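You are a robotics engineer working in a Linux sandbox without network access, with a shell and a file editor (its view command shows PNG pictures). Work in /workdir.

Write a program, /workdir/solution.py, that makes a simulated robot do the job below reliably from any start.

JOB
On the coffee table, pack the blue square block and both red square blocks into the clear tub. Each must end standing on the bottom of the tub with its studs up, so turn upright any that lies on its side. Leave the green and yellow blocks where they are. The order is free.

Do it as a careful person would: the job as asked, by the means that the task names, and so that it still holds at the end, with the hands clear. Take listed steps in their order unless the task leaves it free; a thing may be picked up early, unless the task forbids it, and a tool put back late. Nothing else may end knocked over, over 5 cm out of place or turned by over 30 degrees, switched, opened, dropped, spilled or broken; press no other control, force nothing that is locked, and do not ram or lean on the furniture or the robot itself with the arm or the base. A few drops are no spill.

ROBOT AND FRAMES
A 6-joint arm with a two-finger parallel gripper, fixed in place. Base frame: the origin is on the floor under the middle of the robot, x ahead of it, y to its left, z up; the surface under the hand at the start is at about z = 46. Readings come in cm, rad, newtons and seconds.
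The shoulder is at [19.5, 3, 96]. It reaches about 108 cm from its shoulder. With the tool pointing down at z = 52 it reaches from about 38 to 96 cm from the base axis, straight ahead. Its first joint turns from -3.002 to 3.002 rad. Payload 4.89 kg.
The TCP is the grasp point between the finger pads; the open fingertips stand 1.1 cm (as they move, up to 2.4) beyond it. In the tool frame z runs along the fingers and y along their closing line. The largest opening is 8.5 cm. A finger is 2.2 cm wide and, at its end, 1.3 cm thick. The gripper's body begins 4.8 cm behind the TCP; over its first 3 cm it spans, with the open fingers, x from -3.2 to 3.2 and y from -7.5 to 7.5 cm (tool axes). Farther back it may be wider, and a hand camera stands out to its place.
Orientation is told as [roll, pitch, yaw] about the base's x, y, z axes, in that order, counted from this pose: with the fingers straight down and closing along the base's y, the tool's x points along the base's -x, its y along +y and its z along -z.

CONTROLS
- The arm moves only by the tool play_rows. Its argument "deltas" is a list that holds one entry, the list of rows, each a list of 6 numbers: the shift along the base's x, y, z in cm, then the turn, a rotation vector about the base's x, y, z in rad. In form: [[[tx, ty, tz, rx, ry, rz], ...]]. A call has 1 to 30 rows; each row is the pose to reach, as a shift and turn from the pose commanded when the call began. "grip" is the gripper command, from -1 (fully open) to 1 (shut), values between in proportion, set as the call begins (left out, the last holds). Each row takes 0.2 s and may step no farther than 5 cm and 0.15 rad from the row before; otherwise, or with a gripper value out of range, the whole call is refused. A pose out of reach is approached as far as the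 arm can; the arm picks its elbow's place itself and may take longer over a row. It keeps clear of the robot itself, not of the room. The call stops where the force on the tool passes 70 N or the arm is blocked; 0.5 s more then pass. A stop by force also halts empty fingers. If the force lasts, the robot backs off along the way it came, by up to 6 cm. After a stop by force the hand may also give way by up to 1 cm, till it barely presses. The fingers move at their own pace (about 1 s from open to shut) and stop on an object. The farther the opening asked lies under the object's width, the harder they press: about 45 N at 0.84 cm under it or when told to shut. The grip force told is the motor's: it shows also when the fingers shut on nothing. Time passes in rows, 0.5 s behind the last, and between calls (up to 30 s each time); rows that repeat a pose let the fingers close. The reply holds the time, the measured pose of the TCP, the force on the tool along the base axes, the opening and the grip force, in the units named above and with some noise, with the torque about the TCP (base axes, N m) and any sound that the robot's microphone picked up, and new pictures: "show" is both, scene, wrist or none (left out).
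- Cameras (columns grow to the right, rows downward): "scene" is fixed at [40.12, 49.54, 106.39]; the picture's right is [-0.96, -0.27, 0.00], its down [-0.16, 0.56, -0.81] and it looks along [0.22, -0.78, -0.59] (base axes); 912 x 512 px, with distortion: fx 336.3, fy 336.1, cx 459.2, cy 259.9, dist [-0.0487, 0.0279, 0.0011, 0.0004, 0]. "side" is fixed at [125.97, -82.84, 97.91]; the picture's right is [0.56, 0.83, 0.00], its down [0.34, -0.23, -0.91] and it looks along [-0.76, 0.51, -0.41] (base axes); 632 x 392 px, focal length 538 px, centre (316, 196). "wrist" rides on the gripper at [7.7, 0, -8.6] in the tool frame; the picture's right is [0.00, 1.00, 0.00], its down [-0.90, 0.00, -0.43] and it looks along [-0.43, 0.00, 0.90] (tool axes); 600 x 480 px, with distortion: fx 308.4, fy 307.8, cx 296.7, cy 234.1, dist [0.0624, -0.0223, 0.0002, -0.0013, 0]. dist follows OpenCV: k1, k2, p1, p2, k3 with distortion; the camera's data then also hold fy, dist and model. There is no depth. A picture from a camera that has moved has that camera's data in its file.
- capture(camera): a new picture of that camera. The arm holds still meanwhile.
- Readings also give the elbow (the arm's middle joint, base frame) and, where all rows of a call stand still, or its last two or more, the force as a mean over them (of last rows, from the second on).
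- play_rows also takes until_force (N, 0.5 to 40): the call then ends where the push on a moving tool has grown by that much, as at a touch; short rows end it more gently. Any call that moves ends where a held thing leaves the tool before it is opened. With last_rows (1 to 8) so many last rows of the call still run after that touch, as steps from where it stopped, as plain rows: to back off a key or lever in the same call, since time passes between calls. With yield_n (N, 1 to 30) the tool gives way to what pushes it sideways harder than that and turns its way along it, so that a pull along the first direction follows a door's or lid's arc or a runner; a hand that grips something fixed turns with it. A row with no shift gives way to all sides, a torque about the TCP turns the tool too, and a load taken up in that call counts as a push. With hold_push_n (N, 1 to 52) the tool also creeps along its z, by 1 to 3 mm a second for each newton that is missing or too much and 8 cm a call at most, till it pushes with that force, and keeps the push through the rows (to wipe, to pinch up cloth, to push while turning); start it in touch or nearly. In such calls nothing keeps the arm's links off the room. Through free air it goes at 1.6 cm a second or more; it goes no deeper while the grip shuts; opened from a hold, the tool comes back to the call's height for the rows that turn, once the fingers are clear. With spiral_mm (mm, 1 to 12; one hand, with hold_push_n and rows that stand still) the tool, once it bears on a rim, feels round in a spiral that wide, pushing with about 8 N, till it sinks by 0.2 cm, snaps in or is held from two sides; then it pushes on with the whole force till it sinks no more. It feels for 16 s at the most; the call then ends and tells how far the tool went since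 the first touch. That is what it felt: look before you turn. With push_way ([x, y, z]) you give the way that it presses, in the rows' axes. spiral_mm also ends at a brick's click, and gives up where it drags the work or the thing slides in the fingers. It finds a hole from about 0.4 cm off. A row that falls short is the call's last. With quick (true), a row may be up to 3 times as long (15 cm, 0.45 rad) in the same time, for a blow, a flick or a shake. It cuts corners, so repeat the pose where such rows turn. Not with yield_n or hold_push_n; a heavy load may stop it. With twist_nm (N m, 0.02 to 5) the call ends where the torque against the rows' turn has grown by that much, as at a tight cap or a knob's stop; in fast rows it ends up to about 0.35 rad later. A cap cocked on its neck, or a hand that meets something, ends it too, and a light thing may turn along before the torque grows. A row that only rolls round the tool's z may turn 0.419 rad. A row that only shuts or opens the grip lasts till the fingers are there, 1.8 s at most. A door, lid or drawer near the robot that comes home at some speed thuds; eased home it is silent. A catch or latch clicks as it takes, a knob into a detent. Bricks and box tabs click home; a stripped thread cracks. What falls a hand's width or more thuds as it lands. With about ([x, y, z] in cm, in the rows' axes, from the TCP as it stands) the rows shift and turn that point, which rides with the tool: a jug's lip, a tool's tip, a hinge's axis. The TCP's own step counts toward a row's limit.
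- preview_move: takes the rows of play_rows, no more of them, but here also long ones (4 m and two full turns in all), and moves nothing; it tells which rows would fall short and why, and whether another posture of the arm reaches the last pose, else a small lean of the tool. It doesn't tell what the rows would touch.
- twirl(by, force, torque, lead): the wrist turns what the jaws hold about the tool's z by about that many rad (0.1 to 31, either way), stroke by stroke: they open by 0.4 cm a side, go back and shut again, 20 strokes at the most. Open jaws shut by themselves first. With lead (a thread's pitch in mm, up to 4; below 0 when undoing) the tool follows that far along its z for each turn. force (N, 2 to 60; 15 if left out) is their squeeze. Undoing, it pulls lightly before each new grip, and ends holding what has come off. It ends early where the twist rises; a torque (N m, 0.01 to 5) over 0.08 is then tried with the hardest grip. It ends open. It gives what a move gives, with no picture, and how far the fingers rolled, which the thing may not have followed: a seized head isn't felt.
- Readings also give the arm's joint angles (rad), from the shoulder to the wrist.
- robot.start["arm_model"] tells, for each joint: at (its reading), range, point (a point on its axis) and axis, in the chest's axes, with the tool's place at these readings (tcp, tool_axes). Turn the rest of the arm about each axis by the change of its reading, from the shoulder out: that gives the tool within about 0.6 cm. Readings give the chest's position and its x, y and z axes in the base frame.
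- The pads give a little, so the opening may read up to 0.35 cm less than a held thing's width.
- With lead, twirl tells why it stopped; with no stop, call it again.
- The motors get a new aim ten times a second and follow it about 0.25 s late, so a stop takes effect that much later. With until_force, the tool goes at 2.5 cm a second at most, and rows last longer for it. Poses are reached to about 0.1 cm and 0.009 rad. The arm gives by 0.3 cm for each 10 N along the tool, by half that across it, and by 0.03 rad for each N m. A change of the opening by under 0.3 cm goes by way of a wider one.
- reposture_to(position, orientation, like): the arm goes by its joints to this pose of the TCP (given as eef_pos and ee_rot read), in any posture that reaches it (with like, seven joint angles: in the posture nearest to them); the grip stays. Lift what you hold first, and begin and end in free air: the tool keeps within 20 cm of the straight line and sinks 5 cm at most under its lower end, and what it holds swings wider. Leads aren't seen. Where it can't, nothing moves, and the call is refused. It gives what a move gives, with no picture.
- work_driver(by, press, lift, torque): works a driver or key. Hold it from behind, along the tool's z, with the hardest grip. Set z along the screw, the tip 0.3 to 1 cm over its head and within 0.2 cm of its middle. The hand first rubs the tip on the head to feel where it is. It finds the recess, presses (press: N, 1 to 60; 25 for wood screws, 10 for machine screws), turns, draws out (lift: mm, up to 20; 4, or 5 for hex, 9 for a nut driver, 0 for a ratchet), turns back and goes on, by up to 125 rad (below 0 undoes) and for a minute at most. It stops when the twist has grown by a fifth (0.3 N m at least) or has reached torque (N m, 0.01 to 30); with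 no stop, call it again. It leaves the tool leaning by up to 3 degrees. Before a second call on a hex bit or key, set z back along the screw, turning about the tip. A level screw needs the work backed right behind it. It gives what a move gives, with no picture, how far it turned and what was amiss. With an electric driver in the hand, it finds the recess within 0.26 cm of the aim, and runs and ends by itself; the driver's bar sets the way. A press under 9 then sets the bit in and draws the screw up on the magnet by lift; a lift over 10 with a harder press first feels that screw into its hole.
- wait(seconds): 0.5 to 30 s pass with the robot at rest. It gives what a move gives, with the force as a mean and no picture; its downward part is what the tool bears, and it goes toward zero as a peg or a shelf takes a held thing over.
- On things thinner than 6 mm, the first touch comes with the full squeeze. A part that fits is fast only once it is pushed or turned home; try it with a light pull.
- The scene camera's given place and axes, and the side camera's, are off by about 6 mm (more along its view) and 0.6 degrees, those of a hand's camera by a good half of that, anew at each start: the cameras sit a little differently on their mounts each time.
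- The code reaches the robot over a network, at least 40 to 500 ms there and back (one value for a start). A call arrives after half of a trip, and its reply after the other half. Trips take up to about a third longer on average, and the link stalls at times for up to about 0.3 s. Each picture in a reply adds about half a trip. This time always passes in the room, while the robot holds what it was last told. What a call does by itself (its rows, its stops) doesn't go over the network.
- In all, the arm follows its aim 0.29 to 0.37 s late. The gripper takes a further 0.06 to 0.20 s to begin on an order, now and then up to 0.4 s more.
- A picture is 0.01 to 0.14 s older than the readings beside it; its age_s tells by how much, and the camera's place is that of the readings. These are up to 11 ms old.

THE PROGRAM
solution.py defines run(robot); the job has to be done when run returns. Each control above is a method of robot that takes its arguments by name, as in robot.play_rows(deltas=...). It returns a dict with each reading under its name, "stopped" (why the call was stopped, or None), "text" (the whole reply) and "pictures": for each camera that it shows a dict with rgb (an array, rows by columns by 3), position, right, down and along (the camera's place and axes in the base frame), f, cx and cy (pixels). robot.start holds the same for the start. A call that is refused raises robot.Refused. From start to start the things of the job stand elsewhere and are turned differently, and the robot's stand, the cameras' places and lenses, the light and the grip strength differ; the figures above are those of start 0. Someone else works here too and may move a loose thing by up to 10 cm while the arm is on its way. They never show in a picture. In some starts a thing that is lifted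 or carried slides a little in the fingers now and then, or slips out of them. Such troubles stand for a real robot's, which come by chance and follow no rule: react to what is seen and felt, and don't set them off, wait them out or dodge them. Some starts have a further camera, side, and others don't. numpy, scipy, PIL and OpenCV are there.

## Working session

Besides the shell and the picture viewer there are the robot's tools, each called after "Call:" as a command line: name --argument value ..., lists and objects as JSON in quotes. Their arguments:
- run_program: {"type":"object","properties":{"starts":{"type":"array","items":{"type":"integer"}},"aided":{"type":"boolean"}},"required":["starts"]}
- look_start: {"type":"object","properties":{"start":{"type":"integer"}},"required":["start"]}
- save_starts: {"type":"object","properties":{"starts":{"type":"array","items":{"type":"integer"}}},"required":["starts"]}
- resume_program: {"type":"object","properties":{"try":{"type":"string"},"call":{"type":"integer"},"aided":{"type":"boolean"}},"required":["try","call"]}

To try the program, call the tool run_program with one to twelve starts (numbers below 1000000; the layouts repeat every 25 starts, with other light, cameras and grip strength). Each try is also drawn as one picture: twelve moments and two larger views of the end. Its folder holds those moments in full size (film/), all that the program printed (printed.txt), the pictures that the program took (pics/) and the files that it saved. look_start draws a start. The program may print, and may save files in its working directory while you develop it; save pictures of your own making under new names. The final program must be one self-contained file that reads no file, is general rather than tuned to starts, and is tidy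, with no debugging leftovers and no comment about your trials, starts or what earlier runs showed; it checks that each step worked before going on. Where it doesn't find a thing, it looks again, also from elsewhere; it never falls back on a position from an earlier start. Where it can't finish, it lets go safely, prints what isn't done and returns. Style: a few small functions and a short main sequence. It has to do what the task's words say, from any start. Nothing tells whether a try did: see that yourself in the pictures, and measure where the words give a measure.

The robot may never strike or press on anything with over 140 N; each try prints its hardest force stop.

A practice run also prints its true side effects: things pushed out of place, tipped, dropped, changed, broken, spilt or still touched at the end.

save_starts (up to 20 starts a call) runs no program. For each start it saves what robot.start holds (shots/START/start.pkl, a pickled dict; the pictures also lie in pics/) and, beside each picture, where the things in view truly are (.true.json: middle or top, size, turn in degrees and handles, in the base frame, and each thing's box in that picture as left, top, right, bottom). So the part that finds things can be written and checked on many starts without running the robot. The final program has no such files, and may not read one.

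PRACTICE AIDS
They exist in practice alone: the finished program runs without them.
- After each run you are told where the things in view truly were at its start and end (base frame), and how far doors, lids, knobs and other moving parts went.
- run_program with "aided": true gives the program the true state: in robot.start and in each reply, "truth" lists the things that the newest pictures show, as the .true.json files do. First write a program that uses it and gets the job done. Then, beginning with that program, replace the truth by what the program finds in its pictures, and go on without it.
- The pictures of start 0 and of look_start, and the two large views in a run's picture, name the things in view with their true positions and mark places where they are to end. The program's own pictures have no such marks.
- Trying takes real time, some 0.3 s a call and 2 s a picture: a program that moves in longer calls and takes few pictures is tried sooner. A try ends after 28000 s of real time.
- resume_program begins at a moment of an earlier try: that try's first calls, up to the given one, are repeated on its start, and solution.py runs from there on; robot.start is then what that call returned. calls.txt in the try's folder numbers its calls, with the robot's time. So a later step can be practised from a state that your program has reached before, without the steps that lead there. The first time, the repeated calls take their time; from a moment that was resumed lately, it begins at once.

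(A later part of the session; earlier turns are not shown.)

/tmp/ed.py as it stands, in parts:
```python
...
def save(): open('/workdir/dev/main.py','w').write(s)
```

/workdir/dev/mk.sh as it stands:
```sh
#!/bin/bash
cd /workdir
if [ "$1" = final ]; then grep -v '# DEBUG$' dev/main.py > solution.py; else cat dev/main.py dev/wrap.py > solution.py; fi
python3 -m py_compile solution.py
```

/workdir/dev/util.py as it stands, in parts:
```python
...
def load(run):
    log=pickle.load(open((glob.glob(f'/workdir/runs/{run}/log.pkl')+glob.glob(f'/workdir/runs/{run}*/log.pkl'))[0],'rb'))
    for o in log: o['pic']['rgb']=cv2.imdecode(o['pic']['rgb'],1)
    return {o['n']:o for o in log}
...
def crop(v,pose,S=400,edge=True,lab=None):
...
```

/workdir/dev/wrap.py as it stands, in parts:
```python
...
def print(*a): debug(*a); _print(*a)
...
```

Call:
run_program --starts '[1000,1001,1002,1003,1004,1005,1006,1007,1008,1009,1010,1021]'

```text
start 1000: the program ran to its end; ended at 629 s after 231 calls; force stops 0; side effects: none; picture: runs/021_start1000/film.png
truly, at the start (base frame, cm): square block middle [77.7, -9.5, 49.3], turned -152.0 degrees; tub top [46.1, -44.1, 46.4], turned -138.0 degrees; square block middle [89.9, -28.4, 49.3], turned 159.0 degrees; square block middle [67.9, 8.5, 48.9], turned 1.0 degrees; square block middle [67.3, -8.4, 48.9], turned -149.0 degrees
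truly, at the end (base frame, cm): square block middle [29.2, -39.3, 49.3], turned 111.0 degrees; tub top [46.1, -44.1, 46.4], turned -138.0 degrees; square block middle [63.2, -48.8, 49.3], turned -137.0 degrees; square block middle [45.0, -55.5, 49.3], turned -137.0 degrees; table tub middle [46.1, -44.1, 53.1], turned -138.0 degrees
truly, parts that move: grey notebook cover turns from 0 (shut) to 178 (open) degrees: -0 at the start, -0 to -0 on the way, -0 at the end
Looking again: the block is no longer where it was
All three blocks stand in the tub, studs up.

start 1001: the program ran to its end; ended at 273 s after 107 calls; force stops 0; side effects: none; picture: runs/021_start1001/film.png
truly, at the start (base frame, cm): square block middle [74.1, -13.0, 49.3], turned -152.0 degrees; tub top [42.6, -47.7, 46.4], turned -138.0 degrees; square block middle [86.4, -32.0, 49.3], turned 159.0 degrees; square block middle [58.6, 4.2, 48.9], turned 7.0 degrees; square block middle [63.8, -12.0, 48.9], turned -149.0 degrees; two-stud block middle [64.5, -26.9, 48.9], turned -154.0 degrees; one-stud block middle [58.7, -26.9, 47.6], turned -160.0 degrees; one-stud block middle [72.2, -29.6, 52.9], turned 177.0 degrees; two-stud block middle [70.6, -29.5, 48.9], turned 177.0 degrees
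truly, at the end (base frame, cm): square block middle [25.5, -42.5, 49.3], turned 110.0 degrees; tub top [42.6, -47.7, 46.4], turned -138.0 degrees; square block middle [38.7, -30.4, 49.3], turned 20.0 degrees; square block middle [52.4, -58.6, 49.3], turned -48.0 degrees; table tub middle [42.6, -47.7, 53.1], turned -138.0 degrees
truly, parts that move: white magazine cover turns from 0 (shut) to 178 (open) degrees: -0 at the start, -0 to -0 on the way, -0 at the end; grey notebook cover turns from 0 (shut) to 178 (open) degrees: -0 at the start, -0 to -0 on the way, -0 at the end
All three blocks stand in the tub, studs up.

start 1002: the program ran to its end; ended at 430 s after 153 calls; force stops 0; side effects: none; picture: runs/021_start1002/film.png
truly, at the start (base frame, cm): square block middle [77.7, -9.5, 49.3], turned -152.0 degrees; tub top [46.1, -44.1, 46.4], turned -138.0 degrees; square block middle [89.9, -28.4, 49.3], turned 159.0 degrees; square block middle [69.4, 8.1, 48.9], turned 80.0 degrees; table tub middle [46.1, -44.1, 53.1], turned -138.0 degrees; one-stud block middle [62.3, -23.4, 47.6], turned -160.0 degrees
truly, at the end (base frame, cm): square block middle [44.5, -55.5, 49.3], turned 132.0 degrees; tub top [46.1, -44.1, 46.4], turned -138.0 degrees; square block middle [62.7, -48.8, 49.3], turned -115.0 degrees; square block middle [34.2, -44.5, 49.3], turned 43.0 degrees; table tub middle [46.1, -44.1, 53.1], turned -138.0 degrees; one-stud block middle [75.8, -26.1, 52.9], turned 177.0 degrees; two-stud block middle [74.1, -26.0, 48.9], turned 177.0 degrees; two-stud block middle [68.0, -23.4, 48.9], turned -154.0 degrees; one-stud block middle [62.3, -23.4, 47.6], turned -160.0 degrees
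truly, parts that move: grey notebook cover turns from 0 (shut) to 178 (open) degrees: -0 at the start, -0 to -0 on the way, -0 at the end; near table drawer slides from 0 (shut) to 320 (open) mm: 0 at the start, 0 to 0 on the way, 0 at the end
Looking again: the block is no longer where it was
All three blocks stand in the tub, studs up.

start 1003: the program ran to its end; ended at 346 s after 137 calls; force stops 0; side effects: none; picture: runs/021_start1003/film.png
truly, at the start (base frame, cm): square block middle [74.1, -13.0, 49.3], turned -152.0 degrees; tub top [42.6, -47.7, 46.4], turned -138.0 degrees; square block middle [86.4, -32.0, 49.3], turned 159.0 degrees; square block middle [52.8, 1.8, 48.9], turned -179.0 degrees; square block middle [63.8, -12.0, 48.9], turned -149.0 degrees
truly, at the end (base frame, cm): square block middle [40.2, -59.5, 49.3], turned 132.0 degrees; tub top [42.6, -47.7, 46.4], turned -138.0 degrees; square block middle [48.4, -41.6, 49.3], turned -2.0 degrees; square block middle [31.7, -36.9, 49.3], turned -48.0 degrees; table tub middle [42.6, -47.7, 53.1], turned -138.0 degrees
truly, parts that move: grey notebook cover turns from 0 (shut) to 178 (open) degrees: -0 at the start, -0 to -0 on the way, -0 at the end
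Looking again: the block is no longer where it was
All three blocks stand in the tub, studs up.

start 1004: the program ran to its end; ended at 418 s after 155 calls; force stops 0; side effects: none; picture: runs/021_start1004/film.png
truly, at the start (base frame, cm): square block middle [81.2, -13.0, 49.3], turned -152.0 degrees; tub top [46.6, -48.0, 46.4], turned 41.0 degrees; square block middle [93.4, -32.0, 49.3], turned 159.0 degrees; square block middle [74.9, 1.2, 48.9], turned 93.0 degrees; square block middle [70.9, -12.0, 48.9], turned -149.0 degrees; one-stud block middle [65.8, -26.9, 47.6], turned -160.0 degrees; two-stud block middle [71.6, -26.9, 48.9], turned -154.0 degrees; table tub middle [46.6, -48.0, 53.1], turned 41.0 degrees
truly, at the end (base frame, cm): square block middle [34.6, -47.8, 49.3], turned 131.0 degrees; tub top [46.6, -48.0, 46.4], turned 41.0 degrees; square block middle [53.1, -41.6, 49.3], turned -26.0 degrees; square block middle [56.3, -58.8, 49.3], turned 41.0 degrees; table tub middle [46.6, -48.0, 53.1], turned 41.0 degrees; one-stud block middle [79.3, -29.6, 52.9], turned 177.0 degrees; two-stud block middle [71.6, -26.9, 48.9], turned -154.0 degrees; two-stud block middle [77.7, -29.5, 48.9], turned 177.0 degrees; one-stud block middle [65.8, -26.9, 47.6], turned -160.0 degrees
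truly, parts that move: grey notebook cover turns from 0 (shut) to 178 (open) degrees: -0 at the start, -0 to -0 on the way, -0 at the end
Looking again: the block is no longer where it was
All three blocks stand in the tub, studs up.

start 1005: the program ran to its end; ended at 365 s after 129 calls; force stops 0; side effects: none; picture: runs/021_start1005/film.png
truly, at the start (base frame, cm): square block middle [70.6, -9.5, 49.3], turned -152.0 degrees; tub top [39.0, -44.1, 46.4], turned -138.0 degrees; square block middle [82.8, -28.4, 49.3], turned 159.0 degrees; square block middle [42.3, -1.1, 48.9], turned -74.0 degrees; square block middle [60.2, -8.4, 48.9], turned -149.0 degrees; one-stud block middle [55.2, -23.4, 47.6], turned -160.0 degrees; two-stud block middle [61.0, -23.4, 48.9], turned -154.0 degrees; one-stud block middle [68.7, -26.1, 52.9], turned 177.0 degrees; two-stud block middle [67.1, -26.0, 48.9], turned 177.0 degrees; table tub middle [39.0, -44.1, 53.1], turned -138.0 degrees
truly, at the end (base frame, cm): square block middle [37.4, -56.4, 49.3], turned 132.0 degrees; tub top [39.0, -44.3, 46.4], turned -138.0 degrees; square block middle [46.3, -38.3, 49.3], turned -70.0 degrees; square block middle [29.2, -33.3, 49.3], turned -138.0 degrees; table tub middle [39.0, -44.3, 53.1], turned -138.0 degrees; one-stud block middle [68.7, -26.1, 52.9], turned 177.0 degrees; two-stud block middle [67.1, -26.0, 48.9], turned 177.0 degrees; two-stud block middle [61.0, -23.4, 48.9], turned -154.0 degrees; one-stud block middle [55.2, -23.4, 47.6], turned -160.0 degrees
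truly, parts that move: grey notebook cover turns from 0 (shut) to 178 (open) degrees: -0 at the start, -0 to -0 on the way, -0 at the end
Looking again: the block is no longer where it was
All three blocks stand in the tub, studs up.

start 1006: the program ran to its end; ended at 322 s after 114 calls; force stops 0; side effects: none; picture: runs/021_start1006/film.png
truly, at the start (base frame, cm): square block middle [74.1, -13.0, 49.3], turned -152.0 degrees; tub top [42.6, -47.7, 46.4], turned -138.0 degrees; square block middle [86.4, -32.0, 49.3], turned 159.0 degrees; square block middle [58.5, 6.4, 48.9], turned -10.0 degrees
truly, at the end (base frame, cm): square block middle [25.8, -42.6, 49.3], turned 110.0 degrees; tub top [42.6, -47.7, 46.4], turned -138.0 degrees; square block middle [39.0, -30.2, 49.3], turned 20.0 degrees; square block middle [54.4, -47.0, 49.3], turned 43.0 degrees; table tub middle [42.6, -47.7, 53.1], turned -138.0 degrees
truly, parts that move: grey notebook cover turns from 0 (shut) to 178 (open) degrees: -0 at the start, -0 to -0 on the way, -0 at the end
All three blocks stand in the tub, studs up.

start 1007: the program ran to its end; ended at 359 s after 129 calls; force stops 0; side effects: none; picture: runs/021_start1007/film.png
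truly, at the start (base frame, cm): square block middle [74.1, -13.0, 49.3], turned -152.0 degrees; tub top [42.6, -47.7, 46.4], turned -138.0 degrees; square block middle [86.4, -32.0, 49.3], turned 159.0 degrees; square block middle [61.1, 9.1, 48.9], turned 152.0 degrees
truly, at the end (base frame, cm): square block middle [25.8, -42.3, 49.3], turned 110.0 degrees; tub top [42.6, -47.7, 46.4], turned -138.0 degrees; square block middle [39.0, -30.0, 49.3], turned 20.0 degrees; square block middle [52.7, -58.3, 49.3], turned 133.0 degrees; table tub middle [42.6, -47.7, 53.1], turned -138.0 degrees
truly, parts that move: white magazine cover turns from 0 (shut) to 178 (open) degrees: -0 at the start, -0 to -0 on the way, -0 at the end; grey notebook cover turns from 0 (shut) to 178 (open) degrees: -0 at the start, -0 to -0 on the way, -0 at the end
Looking again: the block is no longer where it was
All three blocks stand in the tub, studs up.

start 1008: the program ran to its end; ended at 572 s after 277 calls; force stops 0; side effects: table redx2 tipped; table redx2 on the floor; picture: runs/021_start1008/film.png
truly, at the start (base frame, cm): square block middle [86.0, -31.7, 49.3], turned 118.0 degrees; tub top [56.6, 8.5, 46.4], turned -49.0 degrees; square block middle [67.0, -43.9, 49.3], turned 69.0 degrees; square block middle [93.8, -11.4, 48.9], turned 154.0 degrees; square block middle [42.8, -47.2, 48.9], turned 129.0 degrees; white magazine cover middle [8.0, -39.8, 46.4], turned to -0.0 degrees (shut 0.0, open 178.0); magazine middle [8.0, -39.8, 46.2], turned 102.0 degrees; grey notebook cover middle [39.1, -65.3, 46.9], turned to -0.0 degrees (shut 0.0, open 178.0); eraser middle [32.6, -66.8, 47.7], turned 97.0 degrees; notebook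 middle [39.1, -65.3, 46.4], turned 104.0 degrees; one-stud block middle [69.3, -29.8, 52.9], turned 87.0 degrees; two-stud block middle [69.4, -28.2, 48.9], turned 87.0 degrees
truly, at the end (base frame, cm): square block middle [45.4, -1.4, 49.3], turned 131.0 degrees; tub top [56.6, 8.5, 46.4], turned -49.0 degrees; square block middle [62.6, 12.9, 49.3], turned 176.0 degrees; square block middle [77.8, 55.4, 2.9], turned 63.0 degrees
truly, parts that move: white magazine cover turns from 0 (shut) to 178 (open) degrees: -0 at the start, -0 to -0 on the way, -0 at the end; grey notebook cover turns from 0 (shut) to 178 (open) degrees: -0 at the start, -0 to -0 on the way, -0 at the end
Looking again: the block is no longer where it was
Looking again: a move ended early (stopped in row 13: the held thing left the tool; the commanded pose is now the measured one)
Not seen standing in the tub: a red block

start 1009: the program ran to its end; ended at 329 s after 131 calls; force stops 0; side effects: none; picture: runs/021_start1009/film.png
truly, at the start (base frame, cm): square block middle [74.1, -13.0, 49.3], turned -152.0 degrees; tub top [45.0, -52.5, 46.4], turned 48.0 degrees; square block middle [86.4, -32.0, 49.3], turned 159.0 degrees; square block middle [50.3, -14.4, 48.9], turned 8.0 degrees; table tub middle [45.0, -52.5, 53.1], turned 48.0 degrees; one-stud block middle [58.7, -26.9, 47.6], turned -160.0 degrees; two-stud block middle [64.5, -26.9, 48.9], turned -154.0 degrees; one-stud block middle [72.2, -29.6, 52.9], turned 177.0 degrees; two-stud block middle [70.6, -29.5, 48.9], turned 177.0 degrees; square block middle [63.8, -12.0, 48.9], turned -149.0 degrees
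truly, at the end (base frame, cm): square block middle [33.3, -54.3, 49.3], turned 115.0 degrees; tub top [45.0, -52.5, 46.4], turned 48.0 degrees; square block middle [51.1, -45.8, 49.3], turned -20.0 degrees; square block middle [55.9, -62.9, 49.3], turned -43.0 degrees; table tub middle [45.0, -52.5, 53.1], turned 48.0 degrees; one-stud block middle [72.2, -29.6, 52.9], turned 177.0 degrees; square block middle [89.7, -56.1, 48.9], turned -141.0 degrees
truly, parts that move: white magazine cover turns from 0 (shut) to 178 (open) degrees: -0 at the start, -0 to -0 on the way, -0 at the end; grey notebook cover turns from 0 (shut) to 178 (open) degrees: -0 at the start, -0 to -0 on the way, -0 at the end; near table drawer slides from 0 (shut) to 320 (open) mm: 0 at the start, 0 to 0 on the way, 0 at the end
All three blocks stand in the tub, studs up.

start 1010: the program ran to its end; ended at 364 s after 127 calls; force stops 0; side effects: none; picture: runs/021_start1010/film.png
truly, at the start (base frame, cm): square block middle [74.1, -13.0, 49.3], turned -152.0 degrees; tub top [42.6, -47.7, 46.4], turned -138.0 degrees; square block middle [86.4, -32.0, 49.3], turned 159.0 degrees; square block middle [51.9, -2.1, 48.9], turned -52.0 degrees; table tub middle [42.6, -47.7, 53.1], turned -138.0 degrees; one-stud block middle [58.7, -26.9, 47.6], turned -160.0 degrees; two-stud block middle [64.5, -26.9, 48.9], turned -154.0 degrees; one-stud block middle [72.2, -29.6, 52.9], turned 177.0 degrees
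truly, at the end (base frame, cm): square block middle [25.5, -42.4, 49.3], turned 110.0 degrees; tub top [42.6, -47.7, 46.4], turned -138.0 degrees; square block middle [38.6, -30.0, 49.3], turned 20.0 degrees; square block middle [52.5, -58.4, 49.3], turned -47.0 degrees; table tub middle [42.6, -47.7, 53.1], turned -138.0 degrees
truly, parts that move: white magazine cover turns from 0 (shut) to 178 (open) degrees: -0 at the start, -0 to -0 on the way, -0 at the end; grey notebook cover turns from 0 (shut) to 178 (open) degrees: -0 at the start, -0 to -0 on the way, -0 at the end
Looking again: the block is no longer where it was
All three blocks stand in the tub, studs up.

start 1021: the program ran to its end; ended at 369 s after 143 calls; force stops 0; side effects: none; picture: runs/021_start1021/film.png
truly, at the start (base frame, cm): square block middle [31.7, 86.0, 49.3], turned -152.0 degrees; tub top [-1.5, 52.5, 46.4], turned -134.0 degrees; square block middle [43.9, 67.0, 49.3], turned 159.0 degrees; square block middle [5.4, 92.9, 48.9], turned 15.0 degrees; table tub middle [-1.5, 52.5, 53.1], turned -134.0 degrees; one-stud block middle [16.3, 72.1, 47.6], turned -160.0 degrees; two-stud block middle [22.1, 72.1, 48.9], turned -154.0 degrees; one-stud block middle [29.8, 69.3, 52.9], turned 177.0 degrees; two-stud block middle [28.2, 69.4, 48.9], turned 177.0 degrees; square block middle [21.3, 87.0, 48.9], turned -149.0 degrees
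truly, at the end (base frame, cm): square block middle [-13.5, 50.2, 49.3], turned 136.0 degrees; tub top [-1.5, 52.5, 46.4], turned -134.0 degrees; square block middle [-6.0, 68.8, 49.3], turned 24.0 degrees; square block middle [10.2, 40.5, 49.3], turned -134.0 degrees; table tub middle [-1.5, 52.5, 53.1], turned -134.0 degrees
truly, parts that move: grey notebook cover turns from 0 (shut) to 178 (open) degrees: -0 at the start, -0 to -0 on the way, -0 at the end
All three blocks stand in the tub, studs up.
```

View /workdir/runs/021_start1008/film.png

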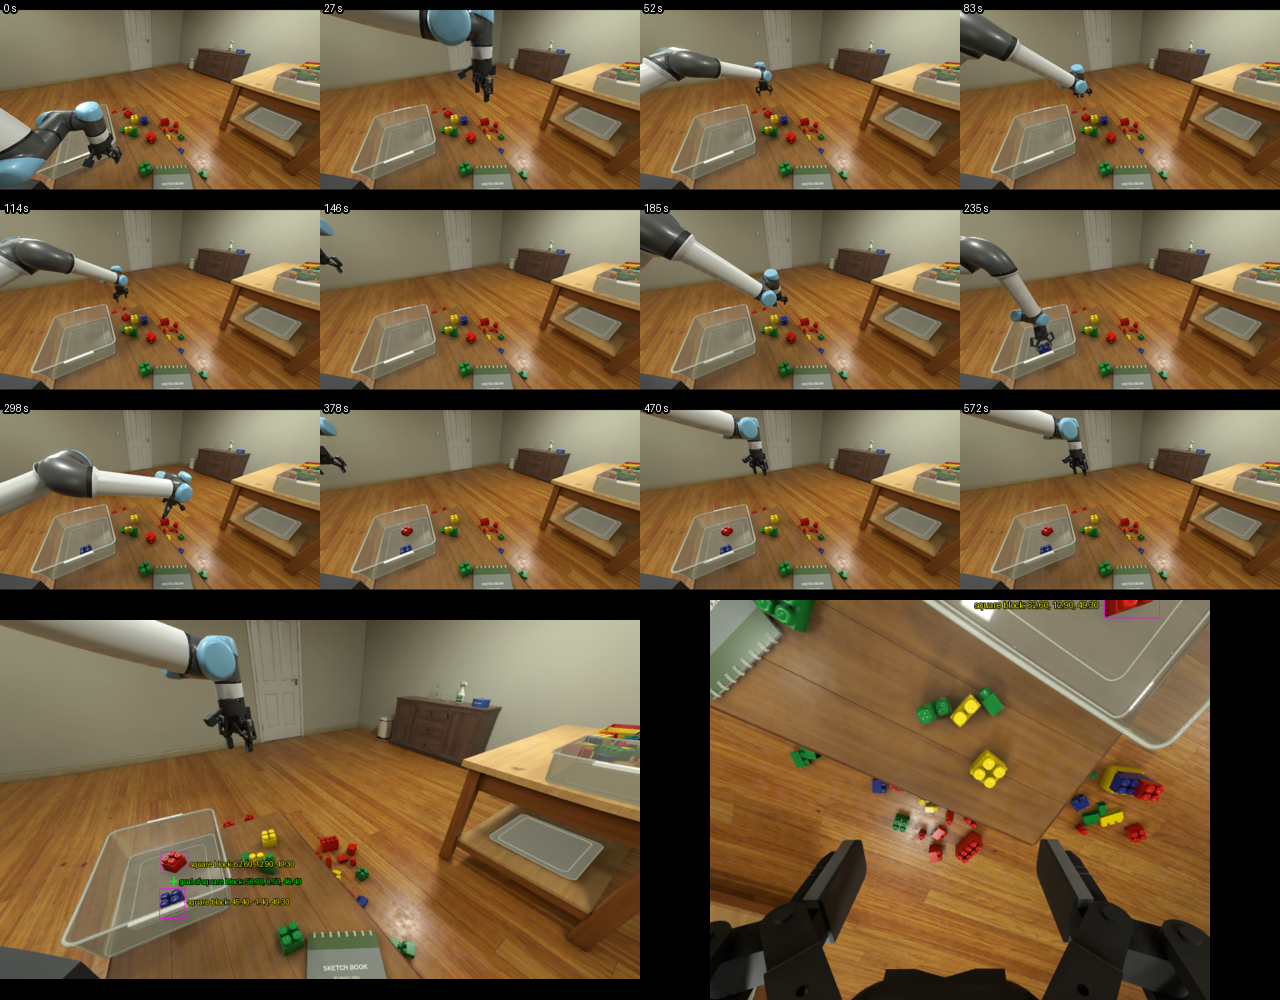

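```bash
cd /workdir/runs/021_start1008; ls; ls pics | head -80 | tr '\n' ' '; cat printed.txt; sed -n 1,150p calls.txt | cut -c1-200
```

```text
calls.txt
film
film.png
pics
printed.txt
solution.py
000_scene.json 000_scene.png 000_side.json 000_side.png 000_wrist.json 000_wrist.png 003_wrist.json 003_wrist.png 006_wrist.json 006_wrist.png 008_wrist.json 008_wrist.png 011_wrist.json 011_wrist.png 013_wrist.json 013_wrist.png 018_wrist.json 018_wrist.png 020_wrist.json 020_wrist.png 026_wrist.json 026_wrist.png 028_wrist.json 028_wrist.png 031_wrist.json 031_wrist.png 033_wrist.json 033_wrist.png 039_wrist.json 039_wrist.png 046_wrist.json 046_wrist.png 048_wrist.json 048_wrist.png 051_wrist.json 051_wrist.png 053_wrist.json 053_wrist.png 056_wrist.json 056_wrist.png 058_wrist.json 058_wrist.png 061_wrist.json 061_wrist.png 063_wrist.json 063_wrist.png 068_wrist.json 068_wrist.png 081_wrist.json 081_wrist.png 083_wrist.json 083_wrist.png 086_wrist.json 086_wrist.png 088_wrist.json 088_wrist.png 090_wrist.json 090_wrist.png 093_wrist.json 093_wrist.png 095_wrist.json 095_wrist.png 097_wrist.json 097_wrist.png 100_wrist.json 100_wrist.png 103_wrist.json 103_wrist.png 105_wrist.json 105_wrist.png 108_wrist.json 108_wrist.png 110_wrist.json 110_wrist.png 114_wrist.json 114_wrist.png 120_wrist.json 120_wrist.png 124_wrist.json 124_wrist.png Looking again: the block is no longer where it was
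Looking again: a move ended early (stopped in row 13: the held thing left the tool; the commanded pose is now the measured one)
Not seen standing in the tub: a red block
1 2.0 s play_rows
2 2.2 s preview_move
3 5.7 s play_rows
4 6.2 s preview_move
5 9.5 s play_rows
6 10.0 s preview_move
7 12.7 s play_rows
8 13.1 s preview_move
9 16.2 s play_rows
10 16.6 s preview_move
11 19.7 s play_rows
12 20.1 s preview_move
13 20.2 s preview_move
14 20.4 s preview_move
15 23.3 s play_rows
16 23.7 s preview_move
17 27.0 s play_rows
18 32.3 s preview_move
19 37.5 s play_rows
20 39.0 s play_rows
21 39.4 s preview_move
22 43.3 s play_rows
23 43.7 s preview_move
24 47.5 s play_rows
25 48.0 s preview_move
26 51.8 s play_rows
27 53.8 s preview_move
28 59.6 s play_rows
29 62.5 s play_rows
30 69.0 s play_rows
31 70.9 s wait
32 72.6 s play_rows
33 75.2 s play_rows
34 75.4 s preview_move
35 78.1 s play_rows
36 78.5 s preview_move
37 82.4 s play_rows
38 82.8 s preview_move
39 86.7 s play_rows
40 87.2 s preview_move
41 91.0 s play_rows
42 92.6 s preview_move
43 94.2 s play_rows
44 94.6 s preview_move
45 98.5 s play_rows
46 98.9 s preview_move
47 102.8 s play_rows
48 103.3 s preview_move
49 107.1 s play_rows
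50 110.2 s preview_move
51 113.6 s play_rows
52 120.2 s play_rows
53 124.9 s play_rows
54 127.0 s play_rows
55 127.3 s preview_move
56 130.6 s play_rows
57 132.2 s wait
58 135.1 s play_rows
59 136.5 s play_rows
60 138.6 s play_rows
61 138.8 s preview_move
62 141.8 s play_rows
63 142.3 s preview_move
64 145.5 s play_rows
65 146.0 s preview_move
66 148.7 s play_rows
67 149.1 s preview_move
68 152.0 s play_rows
69 152.4 s preview_move
70 155.5 s play_rows
71 155.9 s preview_move
72 158.7 s play_rows
73 159.2 s preview_move
74 161.8 s play_rows
75 162.4 s preview_move
76 165.6 s play_rows
77 166.1 s preview_move
78 169.4 s play_rows
79 175.3 s preview_move
80 180.0 s play_rows
81 180.4 s preview_move
82 184.3 s play_rows
83 184.8 s preview_move
84 188.7 s play_rows
85 189.1 s preview_move
86 193.0 s play_rows
87 195.9 s preview_move
88 199.4 s play_rows
89 205.7 s play_rows
90 210.8 s play_rows
91 213.0 s play_rows
92 213.4 s preview_move
93 218.7 s play_rows
94 220.2 s play_rows
95 222.3 s preview_move
96 226.3 s play_rows
97 234.4 s play_rows
98 238.3 s play_rows
99 240.0 s wait
100 242.0 s play_rows
101 244.5 s play_rows
102 245.9 s play_rows
103 248.5 s play_rows
104 250.5 s play_rows
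105 250.7 s preview_move
106 256.0 s play_rows
107 257.2 s play_rows
108 257.7 s preview_move
109 260.6 s play_rows
110 261.0 s preview_move
111 263.9 s play_rows
112 264.4 s preview_move
113 267.0 s play_rows
114 267.4 s preview_move
115 269.9 s play_rows
116 270.3 s preview_move
117 272.8 s play_rows
118 273.2 s preview_move
119 275.9 s play_rows
120 276.2 s preview_move
121 278.7 s play_rows
122 279.1 s preview_move
123 279.3 s preview_move
124 279.5 s preview_move
125 282.1 s play_rows
126 282.6 s preview_move
127 285.4 s play_rows
128 285.8 s preview_move
129 288.7 s play_rows
130 293.4 s preview_move
131 297.8 s play_rows
132 298.2 s preview_move
133 302.1 s play_rows
134 302.5 s preview_move
135 306.4 s play_rows
136 306.8 s preview_move
137 310.6 s play_rows
138 313.0 s preview_move
139 316.7 s play_rows
140 322.9 s play_rows
141 327.6 s play_rows
142 329.9 s play_rows
143 330.1 s preview_move
144 335.4 s play_rows
145 336.6 s play_rows
146 338.1 s play_rows
147 339.8 s preview_move
148 344.4 s play_rows
149 352.5 s play_rows
150 356.5 s play_rows
```

```bash
cd /workdir/runs/021_start1008; ls pics | grep json | tr '\n' ' '; echo; python3 - <<'E'
import json,glob,numpy as np
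for f in sorted(glob.glob('pics/*_wrist.json'))[14:26]:
    d=json.load(open(f)); print(f, np.round(d['position'],1), np.round(d['along'],2), {k:v for k,v in d.items() if k in('t','age_s')})
E
ls film; cat /workdir/dev/wrap.py
```

```text
000_scene.json 000_side.json 000_wrist.json 003_wrist.json 006_wrist.json 008_wrist.json 011_wrist.json 013_wrist.json 018_wrist.json 020_wrist.json 026_wrist.json 028_wrist.json 031_wrist.json 033_wrist.json 039_wrist.json 046_wrist.json 048_wrist.json 051_wrist.json 053_wrist.json 056_wrist.json 058_wrist.json 061_wrist.json 063_wrist.json 068_wrist.json 081_wrist.json 083_wrist.json 086_wrist.json 088_wrist.json 090_wrist.json 093_wrist.json 095_wrist.json 097_wrist.json 100_wrist.json 103_wrist.json 105_wrist.json 108_wrist.json 110_wrist.json 114_wrist.json 120_wrist.json 124_wrist.json 130_wrist.json 136_wrist.json 138_wrist.json 140_wrist.json 143_wrist.json 145_wrist.json 147_wrist.json 149_wrist.json 151_wrist.json 156_wrist.json 158_wrist.json 160_wrist.json 162_wrist.json 165_wrist.json 167_wrist.json 169_wrist.json 173_wrist.json 180_wrist.json 183_wrist.json 189_wrist.json 193_wrist.json 195_wrist.json 198_wrist.json 200_wrist.json 202_wrist.json 204_wrist.json 206_wrist.json 208_wrist.json 213_wrist.json 215_wrist.json 217_wrist.json 221_wrist.json 223_wrist.json 225_wrist.json 227_wrist.json 229_wrist.json 231_wrist.json 233_wrist.json 236_wrist.json 238_wrist.json 240_wrist.json 246_wrist.json 248_wrist.json 250_wrist.json 254_wrist.json 256_wrist.json 258_wrist.json 260_wrist.json 262_wrist.json 264_wrist.json 266_wrist.json 268_wrist.json 271_wrist.json 273_wrist.json 279_wrist.json 281_wrist.json 283_wrist.json 286_wrist.json 289_wrist.json 291_wrist.json 293_wrist.json 295_wrist.json 297_wrist.json 299_wrist.json 301_wrist.json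 303_wrist.json 305_wrist.json 308_wrist.json 310_wrist.json 316_wrist.json 318_wrist.json 320_wrist.json 
pics/048_wrist.json [ 74.5 -20.7  81. ] [ 0.66  0.33 -0.67] {'age_s': 0.036}
pics/051_wrist.json [84.4  8.1 80.8] [ 0.33 -0.66 -0.68] {'age_s': 0.029}
pics/053_wrist.json [99.  -8.9 80.8] [-0.36 -0.18 -0.92] {'age_s': 0.02}
pics/056_wrist.json [97.4 -7.  81. ] [-0.47 -0.22 -0.86] {'age_s': 0.021}
pics/058_wrist.json [78.8  8.3 80.8] [ 0.32 -0.66 -0.67] {'age_s': 0.031}
pics/061_wrist.json [ 68.6 -20.7  80.8] [ 0.67  0.32 -0.68] {'age_s': 0.035}
pics/063_wrist.json [ 95.  -25.4  81.1] [-0.27  0.57 -0.77] {'age_s': 0.039}
pics/068_wrist.json [ 85.  -18.3  65.2] [ 0.17  0.39 -0.9 ] {'age_s': 0.039}
pics/081_wrist.json [ 67.1  10.8 109. ] [ 0.43  0.08 -0.9 ] {'age_s': 0.027}
pics/083_wrist.json [ 52.1  42.1 108.4] [ 0.32  0.29 -0.9 ] {'age_s': 0.027}
pics/086_wrist.json [ 32.9  24.2 108.7] [ 0.32  0.29 -0.9 ] {'age_s': 0.045}
pics/088_wrist.json [ 4.270e+01 -1.000e-01  1.086e+02] [ 0.42 -0.01 -0.91] {'age_s': 0.042}
00_0s.png
01_27s.png
02_52s.png
03_83s.png
04_114s.png
05_146s.png
06_185s.png
07_235s.png
08_298s.png
09_378s.png
10_470s.png
11_572s.png


# ======== development wrapper (logging only)
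import pickle as _pk, time as _time
_run = run
_out = []
def debug(*a): _out.append(" ".join(map(str, a)))
_print = print
def print(*a): debug(*a); _print(*a)
class _Log:
    def __init__(s, r): s.r, s.start, s.Refused, s.log, s.prev, s.n = r, r.start, r.Refused, [], {}, 0
    def __getattr__(s, name):
        f = getattr(s.r, name)
        def g(**k):
            out = f(**k)
            if name != "preview_move": s.n += 1
            if out.get("stopped"): debug(f"      [{s.n}] stopped:", out["stopped"][:60 if "as much as was asked" in out["stopped"] else 300], out.get("width"), out.get("eef_pos"), out.get("ft_force"))
            extra = [l for l in out["text"].split("\n") if any(w in l for w in ("sound", "heard", "thud", "short"))]
            if extra and name != "preview_move": debug(f"      [{s.n}]", extra)
            if name == "preview_move" and "would fall short" in out: debug("      preview:", out["text"][:150])
            if out.get("pictures"):
                o = {a: b for a, b in out.items() if a != "pictures"}
                p = dict(out["pictures"]["wrist"]); p["rgb"] = cv2.imencode(".png", p["rgb"])[1]
                o["pic"] = p; o["n"] = s.n; s.log.append(o)
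            return out
        return g
def run(robot):
    r = _Log(robot); t0 = _time.time()
    global held_grip, pick
    _hg, _pick = held_grip, pick
    def near(arm, p):
        ts = [t for t in arm.reading.get("truth", []) if t["name"] == "square block"]
        return min(ts, key=lambda t: np.linalg.norm(np.array(t["centre"]) - p)) if ts else None
    def hg(arm, view, colour, grip):
        e = arm.pose @ np.linalg.inv(grip); t = near(arm, e[:3, 3])
        if t: debug(f"      [{r.n}] true slide", ((np.array(t["centre"]) - e[:3, 3]) @ arm.pose[:3, :3]).round(2), "tilt", t["tilt"], "expected", round(np.degrees(np.arccos(np.clip(e[2, 2], -1, 1)))))
        return _hg(arm, view, colour, grip)
    def pk(arm, block, *a):
        t = near(arm, block.pose[:3, 3])
        if t:
            k = 1 if abs(block.pose[2, 1]) < .5 else 0
            yaw = np.degrees(np.arctan2(block.pose[1, k], block.pose[0, k]))
            debug(f"      [{r.n}] fit error", (block.pose[:3, 3] - t["centre"]).round(2), round((yaw - t["yaw"] + 45) % 90 - 45, 1), "tilt", t["tilt"])
        return _pick(arm, block, *a)
    held_grip, pick = hg, pk
    try: _run(r)
    finally:
        held_grip, pick = _hg, _pick
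        open("debug.txt", "w").write("\n".join(_out) + "\n"); _pk.dump(r.log, open("log.pkl", "wb")); print("real", round(_time.time() - t0), "cpu", round(_time.process_time()))
```

```bash
cd /workdir; cat > dev/sheet.py <<'E'
import sys,glob
from PIL import Image, ImageDraw
fs=sorted(glob.glob(f'/workdir/runs/{sys.argv[1]}_start*/film.png'))
W,H=500,400
cols=4
sheet=Image.new('RGB',(W*cols,H*((len(fs)+cols-1)//cols)))
for i,f in enumerate(fs):
    im=Image.open(f).convert('RGB').crop((710,600,1210,1000))
    ImageDraw.Draw(im).text((5,385),f.split('/')[-2],fill=(255,255,255))
    sheet.paste(im,(W*(i%cols),H*(i//cols)))
sheet.save(f'/workdir/dev/sheet_{sys.argv[1]}.png')
E
python3 dev/sheet.py 021
```

```text
(no output)
```

View /workdir/dev/sheet_021.png

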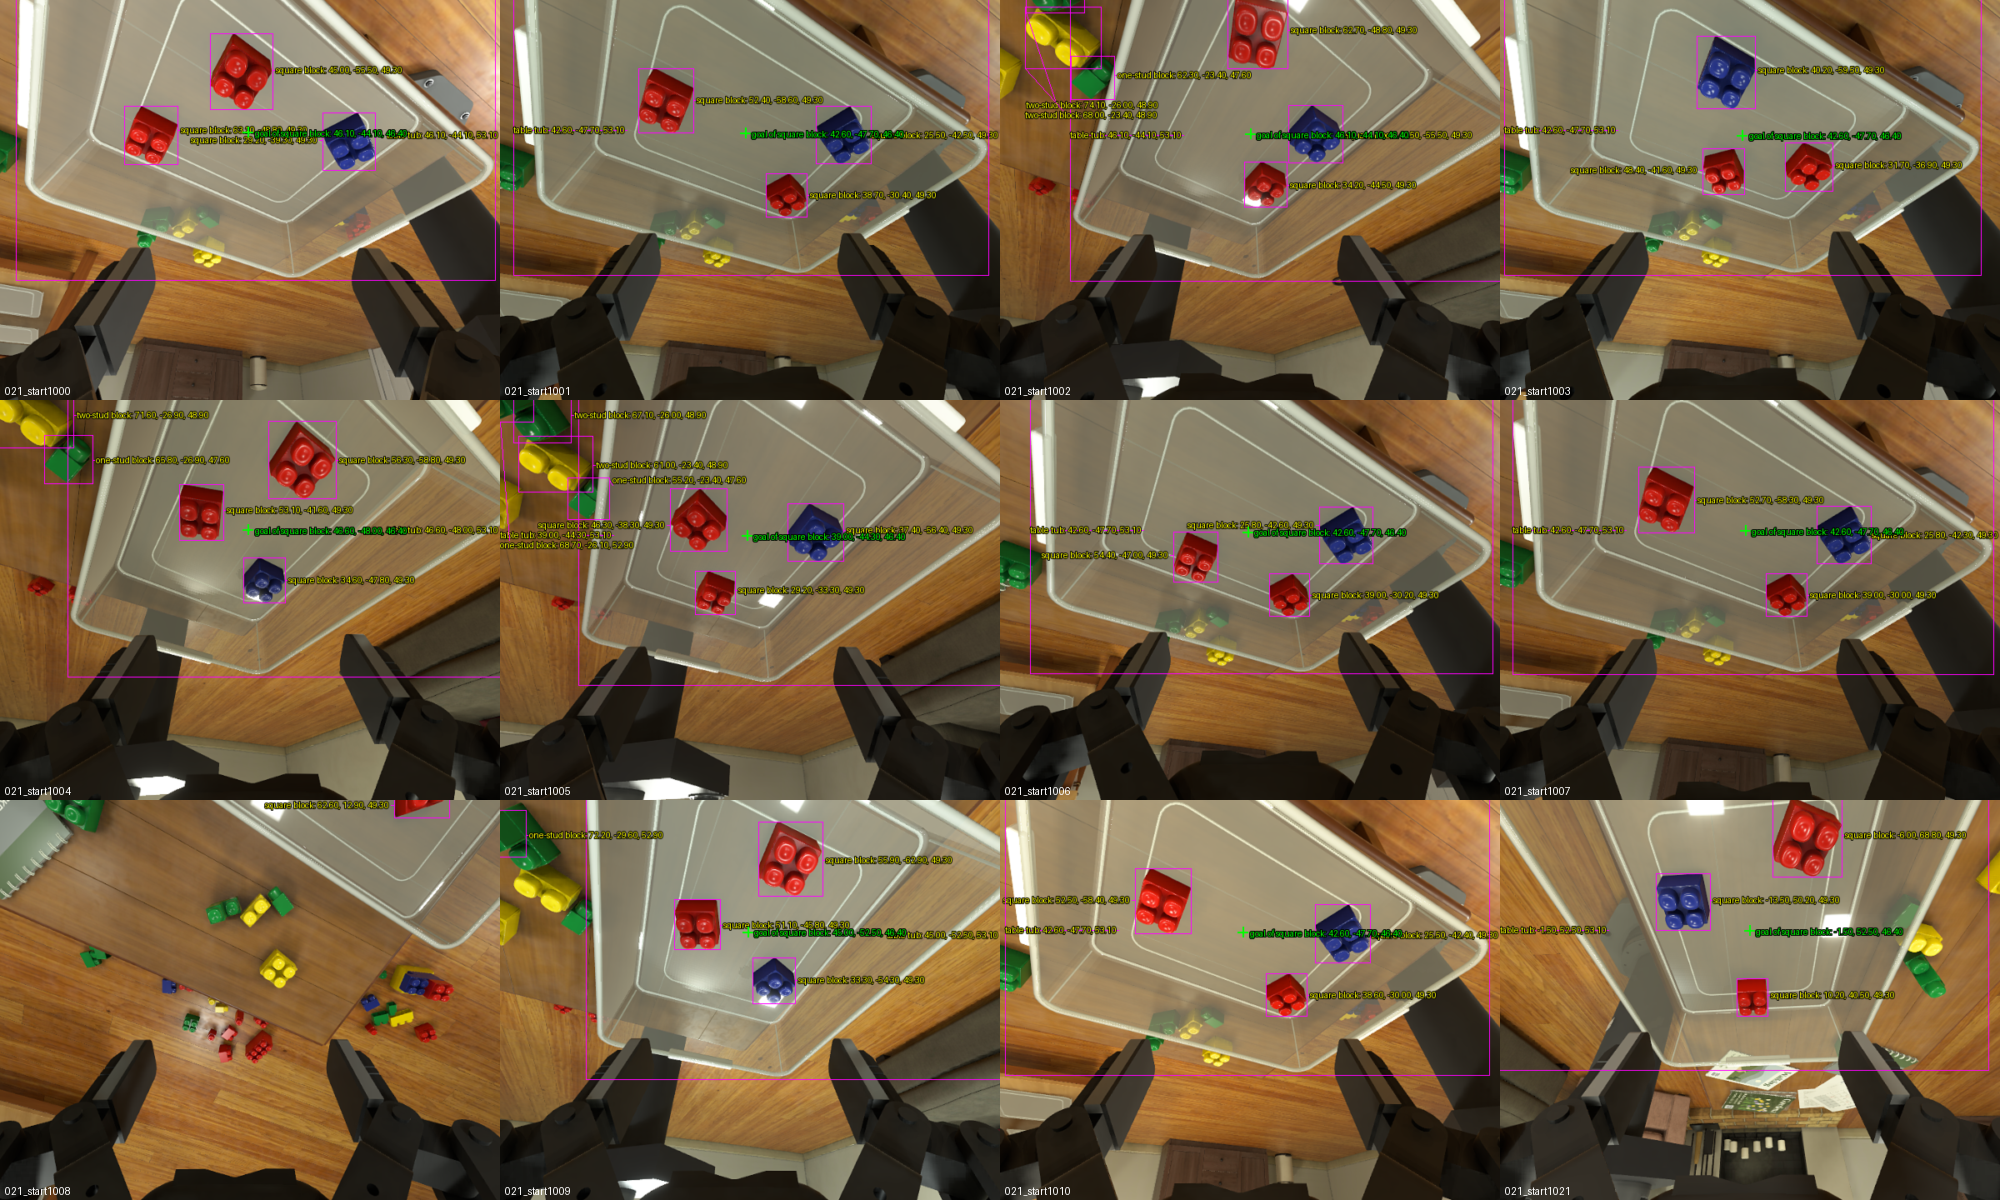

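View /workdir/runs/021_start1008/pics/068_wrist.png

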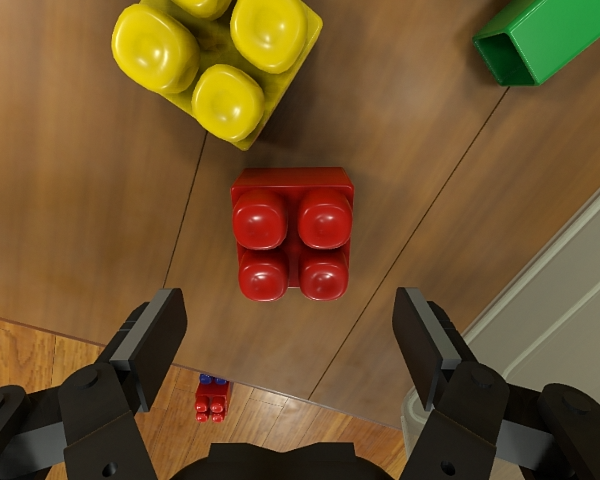

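```bash
cd /workdir; cp solution.py dev/final_v1.py; cp dev/main.py dev/main_v8.py; dev/mk.sh
```

```text
(no output)
```

Call:
run_program --starts '[1008]' --aided true

```text
start 1008: the program ran to its end; ended at 357 s after 131 calls; force stops 0; side effects: none; picture: runs/022_start1008/film.png
truly, at the start (base frame, cm): square block middle [86.0, -31.7, 49.3], turned 118.0 degrees; tub top [56.6, 8.5, 46.4], turned -49.0 degrees; square block middle [67.0, -43.9, 49.3], turned 69.0 degrees; square block middle [93.8, -11.4, 48.9], turned 154.0 degrees; square block middle [42.8, -47.2, 48.9], turned 129.0 degrees; white magazine cover middle [8.0, -39.8, 46.4], turned to -0.0 degrees (shut 0.0, open 178.0); magazine middle [8.0, -39.8, 46.2], turned 102.0 degrees; grey notebook cover middle [39.1, -65.3, 46.9], turned to -0.0 degrees (shut 0.0, open 178.0); eraser middle [32.6, -66.8, 47.7], turned 97.0 degrees; notebook middle [39.1, -65.3, 46.4], turned 104.0 degrees; one-stud block middle [69.3, -29.8, 52.9], turned 87.0 degrees; two-stud block middle [69.4, -28.2, 48.9], turned 87.0 degrees
truly, at the end (base frame, cm): square block middle [45.4, -1.4, 49.3], turned 131.0 degrees; tub top [56.6, 8.5, 46.4], turned -49.0 degrees; square block middle [50.9, 15.2, 49.3], turned 40.0 degrees; square block middle [68.0, 18.0, 49.3], turned 131.0 degrees; table tub middle [56.6, 8.5, 53.1], turned -49.0 degrees
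truly, parts that move: white magazine cover turns from 0 (shut) to 178 (open) degrees: -0 at the start, -0 to -0 on the way, -0 at the end; grey notebook cover turns from 0 (shut) to 178 (open) degrees: -0 at the start, -0 to -0 on the way, -0 at the end
All three blocks stand in the tub, studs up.
real 366 cpu 38
```

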